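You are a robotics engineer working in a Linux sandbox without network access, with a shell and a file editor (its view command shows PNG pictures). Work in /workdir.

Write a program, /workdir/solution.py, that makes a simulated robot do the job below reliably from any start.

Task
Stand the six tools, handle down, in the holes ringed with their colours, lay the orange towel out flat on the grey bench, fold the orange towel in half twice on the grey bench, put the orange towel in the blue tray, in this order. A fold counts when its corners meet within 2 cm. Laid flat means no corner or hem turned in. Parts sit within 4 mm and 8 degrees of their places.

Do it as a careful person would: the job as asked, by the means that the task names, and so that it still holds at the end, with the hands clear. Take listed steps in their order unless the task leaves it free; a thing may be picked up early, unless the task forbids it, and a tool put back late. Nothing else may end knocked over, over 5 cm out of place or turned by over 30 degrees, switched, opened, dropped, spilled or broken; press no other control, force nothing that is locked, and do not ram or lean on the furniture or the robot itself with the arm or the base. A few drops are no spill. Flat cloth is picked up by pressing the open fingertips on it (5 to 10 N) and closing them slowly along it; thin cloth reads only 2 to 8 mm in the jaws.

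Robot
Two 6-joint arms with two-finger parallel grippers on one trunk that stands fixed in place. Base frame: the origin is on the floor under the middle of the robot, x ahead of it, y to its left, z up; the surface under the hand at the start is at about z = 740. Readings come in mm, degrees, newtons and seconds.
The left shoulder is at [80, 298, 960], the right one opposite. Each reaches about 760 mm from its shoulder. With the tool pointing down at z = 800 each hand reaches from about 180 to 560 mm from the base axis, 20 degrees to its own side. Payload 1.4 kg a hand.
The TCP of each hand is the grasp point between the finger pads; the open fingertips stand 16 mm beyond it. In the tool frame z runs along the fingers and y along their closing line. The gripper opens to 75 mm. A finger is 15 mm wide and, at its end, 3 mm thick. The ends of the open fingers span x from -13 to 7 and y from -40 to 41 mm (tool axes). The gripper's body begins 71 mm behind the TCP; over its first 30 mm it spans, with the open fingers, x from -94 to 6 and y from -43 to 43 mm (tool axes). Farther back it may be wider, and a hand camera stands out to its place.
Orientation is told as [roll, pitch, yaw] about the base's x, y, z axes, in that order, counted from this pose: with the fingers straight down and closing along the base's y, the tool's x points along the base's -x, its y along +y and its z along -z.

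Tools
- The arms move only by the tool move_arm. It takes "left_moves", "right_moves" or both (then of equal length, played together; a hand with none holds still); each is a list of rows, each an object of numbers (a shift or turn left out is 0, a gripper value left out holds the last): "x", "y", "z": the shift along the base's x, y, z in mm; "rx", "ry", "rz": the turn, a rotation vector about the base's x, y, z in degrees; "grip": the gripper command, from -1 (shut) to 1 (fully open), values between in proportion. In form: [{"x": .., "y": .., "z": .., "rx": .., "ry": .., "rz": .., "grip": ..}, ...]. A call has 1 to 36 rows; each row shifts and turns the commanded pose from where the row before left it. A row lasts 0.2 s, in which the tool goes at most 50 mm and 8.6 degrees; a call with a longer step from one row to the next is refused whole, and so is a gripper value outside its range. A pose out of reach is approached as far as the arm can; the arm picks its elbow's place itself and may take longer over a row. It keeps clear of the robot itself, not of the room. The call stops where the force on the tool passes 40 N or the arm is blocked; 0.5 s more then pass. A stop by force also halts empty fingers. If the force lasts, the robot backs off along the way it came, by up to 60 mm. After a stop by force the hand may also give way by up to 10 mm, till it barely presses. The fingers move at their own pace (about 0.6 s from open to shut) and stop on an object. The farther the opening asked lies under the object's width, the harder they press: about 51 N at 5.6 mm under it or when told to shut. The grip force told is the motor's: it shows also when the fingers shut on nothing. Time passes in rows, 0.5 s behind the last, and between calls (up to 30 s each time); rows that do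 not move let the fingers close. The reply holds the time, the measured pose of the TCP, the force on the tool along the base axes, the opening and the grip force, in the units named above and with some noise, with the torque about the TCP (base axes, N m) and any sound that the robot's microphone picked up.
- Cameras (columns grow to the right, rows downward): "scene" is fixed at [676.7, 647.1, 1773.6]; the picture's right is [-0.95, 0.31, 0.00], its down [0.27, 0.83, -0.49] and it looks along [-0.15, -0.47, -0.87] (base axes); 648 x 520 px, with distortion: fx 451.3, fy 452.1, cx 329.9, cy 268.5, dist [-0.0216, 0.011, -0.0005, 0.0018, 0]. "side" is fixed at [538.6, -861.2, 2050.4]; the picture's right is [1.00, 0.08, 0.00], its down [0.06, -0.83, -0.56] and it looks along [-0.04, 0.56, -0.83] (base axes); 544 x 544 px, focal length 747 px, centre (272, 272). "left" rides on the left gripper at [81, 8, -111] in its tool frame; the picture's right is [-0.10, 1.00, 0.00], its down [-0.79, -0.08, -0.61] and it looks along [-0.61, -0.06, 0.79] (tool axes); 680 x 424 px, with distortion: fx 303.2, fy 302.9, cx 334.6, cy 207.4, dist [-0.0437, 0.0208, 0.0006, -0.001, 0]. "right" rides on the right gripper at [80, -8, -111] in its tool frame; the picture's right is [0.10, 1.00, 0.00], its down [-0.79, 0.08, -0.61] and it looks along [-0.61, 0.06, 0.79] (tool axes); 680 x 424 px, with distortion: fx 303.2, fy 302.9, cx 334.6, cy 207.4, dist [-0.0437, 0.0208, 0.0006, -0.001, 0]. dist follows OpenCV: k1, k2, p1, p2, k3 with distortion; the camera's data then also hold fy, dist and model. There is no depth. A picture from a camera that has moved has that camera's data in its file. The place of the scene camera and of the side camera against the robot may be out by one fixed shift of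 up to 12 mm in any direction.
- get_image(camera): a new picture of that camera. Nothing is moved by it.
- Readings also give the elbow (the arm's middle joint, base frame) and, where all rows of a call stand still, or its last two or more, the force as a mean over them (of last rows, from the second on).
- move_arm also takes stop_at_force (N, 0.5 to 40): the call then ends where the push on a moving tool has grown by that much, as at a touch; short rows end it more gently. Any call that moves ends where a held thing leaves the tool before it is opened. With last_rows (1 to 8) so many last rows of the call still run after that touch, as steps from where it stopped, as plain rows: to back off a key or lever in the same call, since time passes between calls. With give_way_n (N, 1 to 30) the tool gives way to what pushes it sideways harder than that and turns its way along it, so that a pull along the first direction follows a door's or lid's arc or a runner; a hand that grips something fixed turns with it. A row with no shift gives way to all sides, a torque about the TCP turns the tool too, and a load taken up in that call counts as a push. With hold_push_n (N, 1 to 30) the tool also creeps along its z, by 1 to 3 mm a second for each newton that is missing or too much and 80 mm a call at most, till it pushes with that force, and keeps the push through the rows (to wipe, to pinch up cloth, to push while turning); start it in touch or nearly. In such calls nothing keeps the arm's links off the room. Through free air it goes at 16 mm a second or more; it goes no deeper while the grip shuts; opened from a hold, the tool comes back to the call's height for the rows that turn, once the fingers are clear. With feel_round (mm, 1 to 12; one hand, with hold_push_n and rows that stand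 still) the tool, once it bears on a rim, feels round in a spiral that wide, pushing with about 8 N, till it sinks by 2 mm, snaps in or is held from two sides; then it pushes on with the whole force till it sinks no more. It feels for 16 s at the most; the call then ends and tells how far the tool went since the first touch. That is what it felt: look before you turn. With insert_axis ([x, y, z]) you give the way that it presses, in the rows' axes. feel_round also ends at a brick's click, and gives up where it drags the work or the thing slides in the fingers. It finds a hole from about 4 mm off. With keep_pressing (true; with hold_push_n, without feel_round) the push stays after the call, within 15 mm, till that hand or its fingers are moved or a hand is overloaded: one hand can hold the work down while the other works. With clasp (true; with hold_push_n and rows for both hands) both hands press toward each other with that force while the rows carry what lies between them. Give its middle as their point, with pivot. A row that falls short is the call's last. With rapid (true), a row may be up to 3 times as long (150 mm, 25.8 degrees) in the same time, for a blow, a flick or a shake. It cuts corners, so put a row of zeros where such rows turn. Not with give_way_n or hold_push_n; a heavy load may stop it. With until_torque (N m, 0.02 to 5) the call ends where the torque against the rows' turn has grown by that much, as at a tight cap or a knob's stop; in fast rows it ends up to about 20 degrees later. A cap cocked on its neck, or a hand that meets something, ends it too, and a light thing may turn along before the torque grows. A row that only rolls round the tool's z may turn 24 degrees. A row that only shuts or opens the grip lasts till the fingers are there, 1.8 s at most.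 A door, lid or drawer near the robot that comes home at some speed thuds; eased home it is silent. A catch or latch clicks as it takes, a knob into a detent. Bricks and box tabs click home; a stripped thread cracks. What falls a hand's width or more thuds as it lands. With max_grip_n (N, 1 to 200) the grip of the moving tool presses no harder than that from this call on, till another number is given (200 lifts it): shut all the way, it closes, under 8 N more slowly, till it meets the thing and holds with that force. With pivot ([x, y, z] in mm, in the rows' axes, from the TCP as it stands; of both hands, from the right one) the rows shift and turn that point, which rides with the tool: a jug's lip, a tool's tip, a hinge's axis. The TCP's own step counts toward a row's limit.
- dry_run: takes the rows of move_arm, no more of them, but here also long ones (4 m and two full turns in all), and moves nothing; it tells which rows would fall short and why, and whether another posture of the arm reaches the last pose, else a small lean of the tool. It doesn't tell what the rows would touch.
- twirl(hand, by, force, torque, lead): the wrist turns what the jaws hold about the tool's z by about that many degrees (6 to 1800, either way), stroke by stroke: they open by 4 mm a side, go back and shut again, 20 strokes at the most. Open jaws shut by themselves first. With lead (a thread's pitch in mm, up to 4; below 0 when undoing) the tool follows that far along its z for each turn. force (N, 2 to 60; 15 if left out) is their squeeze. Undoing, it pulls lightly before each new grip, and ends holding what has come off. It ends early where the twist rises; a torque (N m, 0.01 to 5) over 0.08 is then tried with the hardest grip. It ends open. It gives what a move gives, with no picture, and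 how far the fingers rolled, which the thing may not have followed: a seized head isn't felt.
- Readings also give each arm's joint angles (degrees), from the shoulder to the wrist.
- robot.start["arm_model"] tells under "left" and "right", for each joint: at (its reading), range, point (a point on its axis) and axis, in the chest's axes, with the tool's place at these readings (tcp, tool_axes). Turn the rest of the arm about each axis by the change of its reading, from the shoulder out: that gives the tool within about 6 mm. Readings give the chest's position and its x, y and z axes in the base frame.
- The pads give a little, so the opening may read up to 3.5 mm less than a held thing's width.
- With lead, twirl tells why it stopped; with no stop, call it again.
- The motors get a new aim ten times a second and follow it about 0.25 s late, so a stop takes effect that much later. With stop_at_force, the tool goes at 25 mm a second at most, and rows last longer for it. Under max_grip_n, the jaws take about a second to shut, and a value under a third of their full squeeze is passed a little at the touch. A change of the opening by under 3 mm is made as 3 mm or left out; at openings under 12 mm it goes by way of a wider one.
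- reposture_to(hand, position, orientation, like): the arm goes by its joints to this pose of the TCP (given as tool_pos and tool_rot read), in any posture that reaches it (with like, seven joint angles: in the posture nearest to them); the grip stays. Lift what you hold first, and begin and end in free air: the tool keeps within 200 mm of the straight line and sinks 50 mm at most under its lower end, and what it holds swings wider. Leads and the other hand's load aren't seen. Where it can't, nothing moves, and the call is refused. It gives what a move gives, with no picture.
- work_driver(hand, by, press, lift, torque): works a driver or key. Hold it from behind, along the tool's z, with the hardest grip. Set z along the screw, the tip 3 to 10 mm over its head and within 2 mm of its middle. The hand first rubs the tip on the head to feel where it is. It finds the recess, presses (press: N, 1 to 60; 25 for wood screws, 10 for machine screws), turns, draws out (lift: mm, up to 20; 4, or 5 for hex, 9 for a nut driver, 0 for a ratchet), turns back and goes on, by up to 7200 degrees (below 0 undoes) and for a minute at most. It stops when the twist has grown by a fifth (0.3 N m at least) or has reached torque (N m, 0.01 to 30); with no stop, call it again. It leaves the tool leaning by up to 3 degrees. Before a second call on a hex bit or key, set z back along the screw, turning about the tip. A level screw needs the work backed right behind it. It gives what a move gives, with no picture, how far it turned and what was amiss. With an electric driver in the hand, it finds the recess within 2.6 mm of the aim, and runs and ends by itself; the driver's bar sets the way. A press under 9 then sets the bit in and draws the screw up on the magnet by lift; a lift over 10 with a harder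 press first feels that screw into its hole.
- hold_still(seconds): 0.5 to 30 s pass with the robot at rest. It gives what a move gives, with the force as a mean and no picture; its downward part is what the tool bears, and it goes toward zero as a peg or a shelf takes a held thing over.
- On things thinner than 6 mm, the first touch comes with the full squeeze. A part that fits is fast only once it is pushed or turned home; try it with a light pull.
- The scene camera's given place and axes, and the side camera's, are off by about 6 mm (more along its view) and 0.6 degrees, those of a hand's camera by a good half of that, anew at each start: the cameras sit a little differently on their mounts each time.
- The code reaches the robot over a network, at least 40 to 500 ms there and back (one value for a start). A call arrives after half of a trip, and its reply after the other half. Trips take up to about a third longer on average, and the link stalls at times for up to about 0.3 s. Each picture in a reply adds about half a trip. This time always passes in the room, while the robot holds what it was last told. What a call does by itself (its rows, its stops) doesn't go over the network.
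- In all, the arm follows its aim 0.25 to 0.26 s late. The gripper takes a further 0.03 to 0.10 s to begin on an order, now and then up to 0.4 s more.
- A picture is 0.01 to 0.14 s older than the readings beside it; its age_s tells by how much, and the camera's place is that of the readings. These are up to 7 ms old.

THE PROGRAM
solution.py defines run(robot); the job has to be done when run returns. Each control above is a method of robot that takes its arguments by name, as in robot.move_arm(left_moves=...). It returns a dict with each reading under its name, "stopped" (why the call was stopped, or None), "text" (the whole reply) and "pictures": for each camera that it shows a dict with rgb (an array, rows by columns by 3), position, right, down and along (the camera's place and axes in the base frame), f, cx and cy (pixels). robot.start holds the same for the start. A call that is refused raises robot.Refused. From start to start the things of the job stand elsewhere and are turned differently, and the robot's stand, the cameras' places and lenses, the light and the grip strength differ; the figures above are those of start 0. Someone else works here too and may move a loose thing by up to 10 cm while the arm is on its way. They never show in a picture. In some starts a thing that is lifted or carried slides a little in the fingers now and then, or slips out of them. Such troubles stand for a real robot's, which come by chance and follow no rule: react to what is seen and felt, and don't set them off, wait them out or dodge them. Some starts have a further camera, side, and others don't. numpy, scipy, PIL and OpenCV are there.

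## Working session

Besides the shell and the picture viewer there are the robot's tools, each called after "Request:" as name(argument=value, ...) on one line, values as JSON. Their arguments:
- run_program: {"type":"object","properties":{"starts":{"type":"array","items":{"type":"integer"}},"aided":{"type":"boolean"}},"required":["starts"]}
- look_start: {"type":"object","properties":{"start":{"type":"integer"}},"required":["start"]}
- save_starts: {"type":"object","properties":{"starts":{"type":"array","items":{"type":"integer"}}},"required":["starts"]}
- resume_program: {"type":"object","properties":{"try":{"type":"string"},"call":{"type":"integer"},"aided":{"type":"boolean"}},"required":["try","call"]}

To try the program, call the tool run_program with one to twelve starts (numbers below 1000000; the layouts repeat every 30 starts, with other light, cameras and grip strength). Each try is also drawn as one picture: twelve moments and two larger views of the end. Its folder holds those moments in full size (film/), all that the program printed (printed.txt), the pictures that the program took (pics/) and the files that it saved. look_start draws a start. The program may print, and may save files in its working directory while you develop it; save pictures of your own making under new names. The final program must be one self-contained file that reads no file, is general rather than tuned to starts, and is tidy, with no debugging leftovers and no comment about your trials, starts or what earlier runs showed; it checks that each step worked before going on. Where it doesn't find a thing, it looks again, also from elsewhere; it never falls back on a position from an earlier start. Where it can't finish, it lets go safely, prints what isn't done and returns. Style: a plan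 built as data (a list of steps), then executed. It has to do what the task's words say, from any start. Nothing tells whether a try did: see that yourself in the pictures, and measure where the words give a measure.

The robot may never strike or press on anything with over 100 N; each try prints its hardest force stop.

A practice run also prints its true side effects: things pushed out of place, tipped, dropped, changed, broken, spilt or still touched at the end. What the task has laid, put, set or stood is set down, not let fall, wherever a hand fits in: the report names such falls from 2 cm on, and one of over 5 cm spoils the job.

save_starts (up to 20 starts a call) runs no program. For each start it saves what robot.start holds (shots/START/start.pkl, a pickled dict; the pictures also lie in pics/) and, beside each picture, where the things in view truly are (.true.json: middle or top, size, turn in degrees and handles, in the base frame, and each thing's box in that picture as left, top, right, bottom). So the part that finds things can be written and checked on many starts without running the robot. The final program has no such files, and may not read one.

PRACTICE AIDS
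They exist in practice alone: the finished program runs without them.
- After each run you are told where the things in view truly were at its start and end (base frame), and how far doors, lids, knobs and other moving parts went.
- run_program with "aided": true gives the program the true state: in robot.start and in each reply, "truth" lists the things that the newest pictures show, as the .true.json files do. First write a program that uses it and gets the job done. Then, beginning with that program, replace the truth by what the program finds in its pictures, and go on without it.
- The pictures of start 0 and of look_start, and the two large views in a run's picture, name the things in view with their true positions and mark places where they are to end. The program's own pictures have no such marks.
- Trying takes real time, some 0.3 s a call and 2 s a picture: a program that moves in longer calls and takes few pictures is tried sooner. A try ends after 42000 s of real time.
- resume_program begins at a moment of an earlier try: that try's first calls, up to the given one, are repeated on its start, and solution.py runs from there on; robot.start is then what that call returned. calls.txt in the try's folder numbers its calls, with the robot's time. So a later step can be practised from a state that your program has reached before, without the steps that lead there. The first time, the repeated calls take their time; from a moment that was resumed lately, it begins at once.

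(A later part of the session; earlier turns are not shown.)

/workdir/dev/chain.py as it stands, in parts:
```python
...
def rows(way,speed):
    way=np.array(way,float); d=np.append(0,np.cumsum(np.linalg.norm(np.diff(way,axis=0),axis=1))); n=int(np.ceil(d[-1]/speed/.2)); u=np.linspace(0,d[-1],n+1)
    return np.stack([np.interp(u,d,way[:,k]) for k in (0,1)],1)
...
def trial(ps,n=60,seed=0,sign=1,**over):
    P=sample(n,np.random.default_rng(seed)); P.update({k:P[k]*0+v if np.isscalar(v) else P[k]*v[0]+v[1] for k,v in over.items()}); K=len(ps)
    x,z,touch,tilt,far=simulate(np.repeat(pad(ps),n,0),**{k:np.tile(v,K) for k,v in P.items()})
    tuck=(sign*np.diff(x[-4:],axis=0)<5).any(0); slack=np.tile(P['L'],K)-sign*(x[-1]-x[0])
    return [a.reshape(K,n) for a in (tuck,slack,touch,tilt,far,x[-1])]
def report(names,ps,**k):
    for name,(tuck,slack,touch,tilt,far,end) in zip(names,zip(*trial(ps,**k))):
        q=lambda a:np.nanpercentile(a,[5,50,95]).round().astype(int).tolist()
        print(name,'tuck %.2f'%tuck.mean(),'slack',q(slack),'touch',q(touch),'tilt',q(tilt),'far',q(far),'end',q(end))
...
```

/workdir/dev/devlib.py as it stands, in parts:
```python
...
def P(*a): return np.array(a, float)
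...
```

View /workdir/dev/m.png

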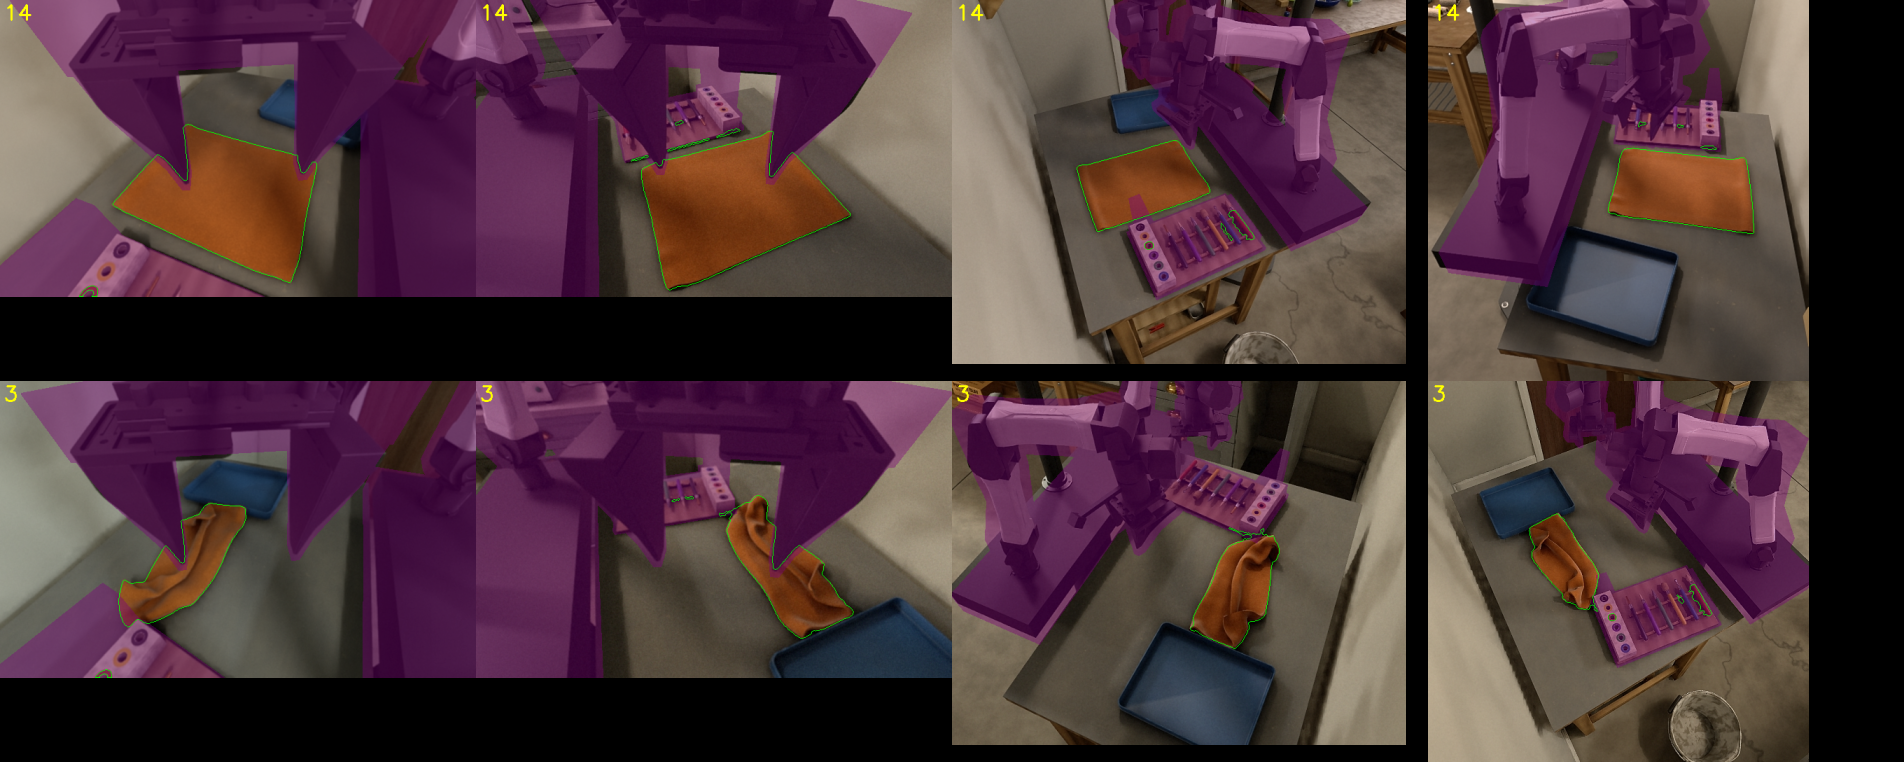

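```bash
cd /workdir/dev; cat > chain3.py <<'E'
from chain import *
def fling(apex,h,end,a,n):
    out=[(apex-a,h),(apex-.75*a,h+12),(apex-.26*a,h+20),(apex,h+10)]
    u=np.arange(1,n+1)/n
    E=np.array(end,float); A=np.array([apex,h+10.])
    # x eases in, z linear
    sx=(u*n-0.6)/(n-0.6); sz=(u*n-0.25)/(n-0.25)
    return np.vstack([out,np.stack([A[0]+sx*(E[0]-A[0]),A[1]+sz*(E[1]-A[1])],1),[end]])
def case(name,L,combos,tail=()):
    print(name); P=[np.vstack([fling(*c)]+([rows([c[2],tail],80)] if tail else [])) for c in combos]
    report(combos,P,n=150,L=((L[1]-L[0])/30,L[0]-365*(L[1]-L[0])/30),swing=(1.2,0))
case('toward',(355,400),[(ap,420,(83,50),a,n) for ap,a in((360,190),(390,150),(390,190)) for n in (5,6,7)],(33,10))
case('away',(340,400),[(ap,h,(5,e),a,n) for ap,a,h in((230,130,420),(250,100,420),(200,160,420)) for n,e in ((4,190),(5,100),(6,45))])
case('diag',(190,255),[(ap,h,(20,70),a,n) for ap,a,h in((290,100,290),(300,60,290),(250,130,290)) for n in (4,5,6)])
case('trail',(420,480),[(ap,490,(0,210),a,n) for ap,a in((330,150),(300,190),(350,110)) for n in (4,5,6)])
E
python3 chain3.py
```

```text
toward
(360, 420, (83, 50), 190, 5) tuck 0.01 slack [-1, 0, 39] touch [459, 486, 515] tilt [26, 39, 47] far [474, 501, 523] end [371, 408, 431]
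(360, 420, (83, 50), 190, 6) tuck 0.00 slack [-1, 20, 52] touch [445, 480, 509] tilt [29, 37, 43] far [472, 501, 523] end [342, 390, 428]
(360, 420, (83, 50), 190, 7) tuck 0.00 slack [8, 49, 96] touch [429, 470, 501] tilt [28, 35, 40] far [472, 500, 522] end [297, 365, 421]
(390, 420, (83, 50), 150, 5) tuck 0.10 slack [-1, 0, 52] touch [466, 490, 518] tilt [16, 31, 40] far [479, 504, 523] end [376, 408, 431]
(390, 420, (83, 50), 150, 6) tuck 0.00 slack [-1, 0, 19] touch [462, 490, 517] tilt [20, 31, 37] far [479, 502, 523] end [374, 413, 432]
(390, 420, (83, 50), 150, 7) tuck 0.00 slack [-1, 5, 50] touch [447, 485, 512] tilt [22, 30, 35] far [477, 503, 523] end [343, 407, 431]
(390, 420, (83, 50), 190, 5) tuck 0.00 slack [-1, 0, 15] touch [484, 514, 542] tilt [28, 41, 47] far [503, 530, 552] end [384, 413, 432]
(390, 420, (83, 50), 190, 6) tuck 0.00 slack [-1, 2, 49] touch [470, 506, 535] tilt [30, 38, 44] far [501, 530, 552] end [346, 408, 431]
(390, 420, (83, 50), 190, 7) tuck 0.00 slack [-1, 27, 54] touch [454, 497, 527] tilt [28, 35, 41] far [501, 530, 552] end [342, 379, 430]
away
(230, 420, (5, 190), 130, 4) tuck 0.00 slack [120, 155, 184] touch [259, 309, 341] tilt [18, 30, 35] far [303, 328, 347] end [166, 222, 279]
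(230, 420, (5, 100), 130, 5) tuck 0.11 slack [84, 107, 127] touch [284, 313, 343] tilt [15, 27, 34] far [305, 330, 348] end [225, 274, 313]
(230, 420, (5, 45), 130, 6) tuck 0.10 slack [79, 96, 119] touch [285, 314, 344] tilt [15, 25, 32] far [305, 330, 349] end [237, 285, 320]
(250, 420, (5, 190), 100, 4) tuck 0.05 slack [111, 144, 174] touch [268, 309, 338] tilt [12, 26, 32] far [304, 327, 346] end [181, 233, 289]
(250, 420, (5, 100), 100, 5) tuck 0.21 slack [76, 95, 121] touch [290, 314, 341] tilt [10, 22, 29] far [306, 329, 351] end [243, 283, 317]
(250, 420, (5, 45), 100, 6) tuck 0.22 slack [70, 83, 111] touch [291, 315, 342] tilt [10, 21, 27] far [306, 330, 351] end [255, 294, 321]
(200, 420, (5, 190), 160, 4) tuck 0.00 slack [146, 171, 201] touch [242, 294, 329] tilt [24, 33, 38] far [292, 319, 338] end [150, 207, 254]
(200, 420, (5, 100), 160, 5) tuck 0.01 slack [105, 123, 148] touch [267, 303, 335] tilt [21, 31, 38] far [295, 320, 341] end [203, 256, 296]
(200, 420, (5, 45), 160, 6) tuck 0.01 slack [99, 115, 138] touch [268, 305, 335] tilt [21, 30, 36] far [295, 320, 341] end [212, 266, 300]
diag
(290, 290, (20, 70), 100, 4) tuck 0.00 slack [24, 31, 59] touch [191, 276, 326] tilt [4, 20, 31] far [315, 342, 361] end [161, 212, 245]
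(290, 290, (20, 70), 100, 5) tuck 0.00 slack [24, 34, 76] touch [141, 252, 313] tilt [-15, 13, 24] far [315, 341, 361] end [139, 209, 246]
(290, 290, (20, 70), 100, 6) tuck 0.06 slack [23, 42, 80] touch [138, 223, 301] tilt [-16, 3, 18] far [315, 341, 361] end [134, 205, 246]
(300, 290, (20, 70), 60, 4) tuck 0.00 slack [25, 29, 45] touch [208, 281, 327] tilt [8, 19, 27] far [305, 332, 352] end [174, 218, 243]
(300, 290, (20, 70), 60, 5) tuck 0.00 slack [25, 29, 49] touch [170, 261, 315] tilt [-6, 12, 21] far [306, 331, 351] end [166, 219, 243]
(300, 290, (20, 70), 60, 6) tuck 0.00 slack [24, 30, 61] touch [157, 241, 304] tilt [-11, 6, 15] far [306, 331, 351] end [155, 218, 245]
(250, 290, (20, 70), 130, 4) tuck 0.00 slack [30, 54, 83] touch [152, 245, 297] tilt [0, 20, 33] far [289, 316, 337] end [133, 188, 239]
(250, 290, (20, 70), 130, 5) tuck 0.04 slack [40, 65, 119] touch [99, 218, 283] tilt [-21, 10, 25] far [288, 315, 337] end [95, 179, 230]
(250, 290, (20, 70), 130, 6) tuck 0.15 slack [48, 79, 117] touch [107, 182, 269] tilt [-19, -1, 19] far [288, 315, 337] end [103, 168, 221]
trail
(330, 490, (0, 210), 150, 4) tuck 0.26 slack [122, 164, 205] touch [359, 422, 459] tilt [1, 33, 42] far [414, 445, 474] end [245, 290, 338]
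(330, 490, (0, 210), 150, 5) tuck 0.14 slack [111, 160, 203] touch [380, 421, 468] tilt [8, 32, 37] far [419, 448, 477] end [241, 295, 356]
(330, 490, (0, 210), 150, 6) tuck 0.01 slack [112, 156, 195] touch [370, 425, 464] tilt [17, 29, 34] far [428, 452, 478] end [232, 298, 365]
(300, 490, (0, 210), 190, 4) tuck 0.20 slack [136, 175, 214] touch [337, 414, 463] tilt [2, 41, 47] far [402, 445, 478] end [232, 281, 329]
(300, 490, (0, 210), 190, 5) tuck 0.02 slack [130, 173, 211] touch [369, 422, 459] tilt [20, 37, 42] far [422, 452, 479] end [218, 282, 343]
(300, 490, (0, 210), 190, 6) tuck 0.00 slack [144, 183, 225] touch [353, 416, 455] tilt [27, 33, 39] far [427, 453, 480] end [202, 271, 331]
(350, 490, (0, 210), 110, 4) tuck 0.35 slack [114, 158, 215] touch [368, 415, 452] tilt [0, 20, 36] far [418, 435, 462] end [243, 293, 347]
(350, 490, (0, 210), 110, 5) tuck 0.23 slack [102, 145, 186] touch [383, 417, 451] tilt [5, 25, 32] far [419, 437, 465] end [262, 306, 360]
(350, 490, (0, 210), 110, 6) tuck 0.13 slack [101, 142, 185] touch [378, 414, 451] tilt [8, 24, 29] far [420, 441, 465] end [259, 311, 369]
```

```bash
cd /workdir/dev; cat > chain4.py <<'E'
from chain import *
import sys
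CASES=dict(toward=dict(L=(355,402),h=420,smin=150,smax=375,end=(33,10),far=525,touch=465,K=8,slack=3,speed=90),
 away=dict(L=(335,400),h=420,smin=30,smax=250,end=(5,35),far=365,touch=290,K=7,endmin=265,speed=130),
 trail=dict(L=(420,480),h=490,smin=100,smax=340,end=(0,190),far=470,touch=380,K=8,endmin=365,speed=130),
 diag=dict(L=(190,255),h=290,smin=150,smax=310,end=(20,70),far=400,touch=300,K=6,slack=35,speed=110))
name=sys.argv[1]; c=CASES[name]; K=c['K']; L=c['L']; over=dict(L=((L[1]-L[0])/30,L[0]-365*(L[1]-L[0])/30),swing=(1.2,0))
def build(v):
    p=v.reshape(-1,2).copy(); p[:,0]=np.clip(p[:,0],c['end'][0],c['smax']); p[0,0]=max(p[0,0],c['smin']); p[:,1]=np.clip(p[:,1],40,c['h']+15); p[0,1]=c['h']
    return np.vstack([p,p[-1:],p[-1:],rows([p[-1],np.array(c['end'])+.01],c['speed'])]),p
r=np.random.default_rng(2); A=c['smax']; h=c['h']
m=np.vstack([[(A-170,h),(A-125,h+8),(A-45,h+12),(A,h+5)][4-min(4,K-3):],np.linspace((A,h),(c['end'][0]+100,c['end'][1]+110),K-min(4,K-3)+1)[1:]]).ravel(); C=np.diag(np.full(len(m),20.**2))
for g in range(36):
    V=r.multivariate_normal(m,C,44); V[0]=m
    B=[build(v) for v in V]
    tuck,slack,touch,tilt,far,end=trial([b[0] for b in B],n=40,seed=g,**over)
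    touch=np.nan_to_num(touch); tilt=np.nan_to_num(tilt)
    cost=3*tuck+np.clip(c['touch']-touch,0,80)/80+np.clip(32-tilt,0,50)/30+np.clip(far-c['far'],0,100)/60
    cost=(cost+(np.clip(slack-c['slack'],0,30)/15 if 'slack' in c else np.clip(c['endmin']-end,0,100)/60)).mean(1)
    for i,(b,v) in enumerate(zip(B,V)):
        d=np.diff(np.vstack([b[1][:1],b[1],b[1][-1:]]),axis=0); cost[i]+=np.clip(np.linalg.norm(d,axis=1)-95,0,None).sum()/40+(np.diff(d,axis=0)**2).sum()/1e5+abs(v-b[1].ravel()).sum()/300
    o=cost.argsort()[:11]; wt=np.log(11.5)-np.log(np.arange(1,12)); wt/=wt.sum(); D=V[o]-m
    C=0.78*C+0.22*(D.T*wt)@D+np.eye(len(m))*.5; m=m+wt@D
print(name,cost[0].round(2),build(m)[1].round().astype(int).tolist())
report(['wide'],[build(m)[0]],n=400,seed=99,**over)
E
(python3 chain4.py toward > /tmp/a.txt & python3 chain4.py away > /tmp/b.txt; wait); cat /tmp/a.txt /tmp/b.txt;  (python3 chain4.py trail > /tmp/a.txt & python3 chain4.py diag > /tmp/b.txt; wait); cat /tmp/a.txt /tmp/b.txt
```

```text
toward 0.25 [[171, 420], [247, 426], [336, 429], [341, 408], [319, 339], [286, 260], [234, 207], [197, 180]]
wide tuck 0.01 slack [-1, 0, 0] touch [460, 487, 515] tilt [30, 37, 45] far [470, 498, 523] end [390, 413, 434]
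away 0.27 [[77, 420], [146, 424], [212, 432], [189, 404], [178, 319], [166, 238], [141, 204]]
wide tuck 0.02 slack [45, 61, 88] touch [292, 322, 352] tilt [26, 39, 50] far [310, 335, 360] end [271, 313, 347]
trail 0.45 [[168, 490], [202, 497], [278, 500], [312, 500], [274, 470], [247, 396], [220, 325], [197, 290]]
wide tuck 0.01 slack [86, 94, 106] touch [387, 420, 452] tilt [27, 35, 42] far [415, 438, 463] end [327, 355, 387]
diag 0.25 [[189, 290], [253, 293], [303, 283], [270, 229], [217, 154], [187, 124]]
wide tuck 0.01 slack [23, 27, 31] touch [302, 354, 386] tilt [25, 40, 50] far [356, 378, 397] end [186, 218, 248]
```

```bash
cd /workdir/dev; cat > chain5.py <<'E'
from chain import *
S={'a':np.array([(-165,0),(-90,5),(0,8),(0,-12),(-20,-85),(-50,-165),(-95,-215),(-130,-240)],float),
   'b':np.array([(-155,0),(-80,5),(0,10),(-8,-18),(-30,-95),(-58,-175),(-100,-220)],float),
   'c':np.array([(-150,0),(-75,5),(0,5),(-20,-35),(-45,-115),(-80,-185),(-120,-225)],float)}
def case(name,L,h,apexes,end,scale):
    print(name); names=[];P=[]
    for k,s in S.items():
        for A in apexes:
            p=s*scale+[A,h]; names.append((k,A)); P.append(np.vstack([p,p[-1:],p[-1:],rows([p[-1],end],110)]))
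    report(names,P,n=200,L=((L[1]-L[0])/30,L[0]-365*(L[1]-L[0])/30),swing=(1.2,0))
case('toward',(355,402),420,[350],(33,10),1)
case('away',(335,400),420,[200],(5,35),1)
case('diag',(190,255),290,[300],(20,70),.75)
case('trail',(420,480),490,[310],(0,190),1)
E
python3 chain5.py
```

```text
toward
('a', 350) tuck 0.03 slack [-1, 0, 0] touch [466, 500, 526] tilt [29, 39, 49] far [480, 512, 535] end [389, 414, 433]
('b', 350) tuck 0.08 slack [-1, 0, 53] touch [421, 488, 514] tilt [16, 39, 49] far [465, 497, 520] end [379, 411, 432]
('c', 350) tuck 0.28 slack [-1, 0, 106] touch [352, 471, 503] tilt [-4, 41, 54] far [431, 479, 507] end [324, 400, 424]
away
('a', 200) tuck 0.01 slack [52, 71, 103] touch [300, 342, 371] tilt [28, 36, 47] far [329, 359, 384] end [244, 304, 347]
('b', 200) tuck 0.04 slack [52, 73, 104] touch [287, 330, 360] tilt [25, 37, 48] far [314, 346, 369] end [247, 301, 344]
('c', 200) tuck 0.19 slack [64, 88, 176] touch [217, 316, 350] tilt [-1, 39, 53] far [288, 328, 355] end [226, 278, 325]
diag
('a', 300) tuck 0.01 slack [22, 26, 32] touch [230, 332, 381] tilt [-17, 17, 34] far [363, 391, 415] end [183, 221, 248]
('b', 300) tuck 0.01 slack [22, 26, 31] touch [229, 329, 376] tilt [-17, 21, 33] far [357, 383, 406] end [184, 221, 248]
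('c', 300) tuck 0.00 slack [22, 26, 32] touch [234, 334, 377] tilt [-13, 26, 39] far [353, 378, 400] end [184, 220, 249]
trail
('a', 310) tuck 0.27 slack [84, 95, 221] touch [313, 466, 502] tilt [-8, 38, 49] far [421, 474, 508] end [254, 342, 377]
('b', 310) tuck 0.31 slack [86, 95, 221] touch [303, 448, 486] tilt [-8, 37, 48] far [407, 457, 494] end [253, 340, 374]
('c', 310) tuck 0.54 slack [87, 151, 227] touch [264, 380, 471] tilt [-17, 12, 52] far [391, 429, 474] end [236, 307, 358]
```

```bash
cd /workdir/dev; grep -n -A14 "^def rest_pose\|^def withdraw\|^def look_at" src/*.py | cut -d- -f3- | head -70; cat ed.py; cp -r src src_050
```

```text
src/50_survey.py:204:def rest_pose(arm):
    """Raised at its own side, out of the cameras' and the other arm's way."""
    return np.array([260.0, 400.0 * arm.side, 1020.0]), hand_axes(25 * arm.side, 20)


src/50_survey.py:209:def look_at(rig, arm, target, distance, swerve=0.0):
    """A picture of the target from above by this hand, or None if it is out of the arm's range."""
    pose = viewing_pose(arm, target, distance, heading(target - arm_base(arm.side)) + swerve)
    if pose is None:
        return None
    rig.move({arm: [raised(arm.pose, max(pose[0][2] - arm.pose[0][2], 0)), (at_height(pose[0], max(pose[0][2], BENCH + 215)), pose[1])]}, straight=False, rest=4)
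    return rig.look(arm.name)


src/50_survey.py:218:def withdraw(rig):
    """Raises both hands and takes them to their rest."""
    rig.move({arm: [raised(arm.pose, max(BENCH + 215 - arm.pose[0][2], 0))] for arm in rig.arms.values()}, rest=0)
    rig.move({arm: [rest_pose(arm)] for arm in rig.arms.values()}, straight=False, rest=3)


# Looks at the board by each hand: the place along it, the distance, the hand's heading and its roll.
SURVEY_SHOTS = {'left': ((-20, 330, 0, 0), (20, 260, -45, 10), (60, 250, 30, -12), (-60, 260, 85, 0), (10, 250, 70, -25), (0, 280, 110, 15)),
                'right': ((-20, 430, 55, 0), (30, 380, 25, 20), (0, 380, 95, -10), (-30, 420, 75, 15), (0, 400, 45, -15), (20, 330, 65, 5))}


def locate_board(rig):
    """The rough frame of the board, from the fixed cameras and, if need be, from several places of the left hand."""
    views = [rig.look(name) for name in list(rig.fixed) + ['left']]
    for xy in ((430, 280), (430, 80), (560, 400), None):
def sub(f,a,b,n=1):
    f='/workdir/dev/src/'+f if '/' not in f else f
    s=open(f).read(); assert a in s,(f,a); open(f,'w').write(s.replace(a,b) if n==0 else s.replace(a,b,n))
def cut(f,a,b,new):
    "replace from the start of a up to (not including) b; b=None: to the end"
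    f='/workdir/dev/src/'+f if '/' not in f else f
    s=open(f).read(); i=s.index(a); j=len(s) if b is None else s.index(b,i+1); open(f,'w').write(s[:i]+new+s[j:])
```

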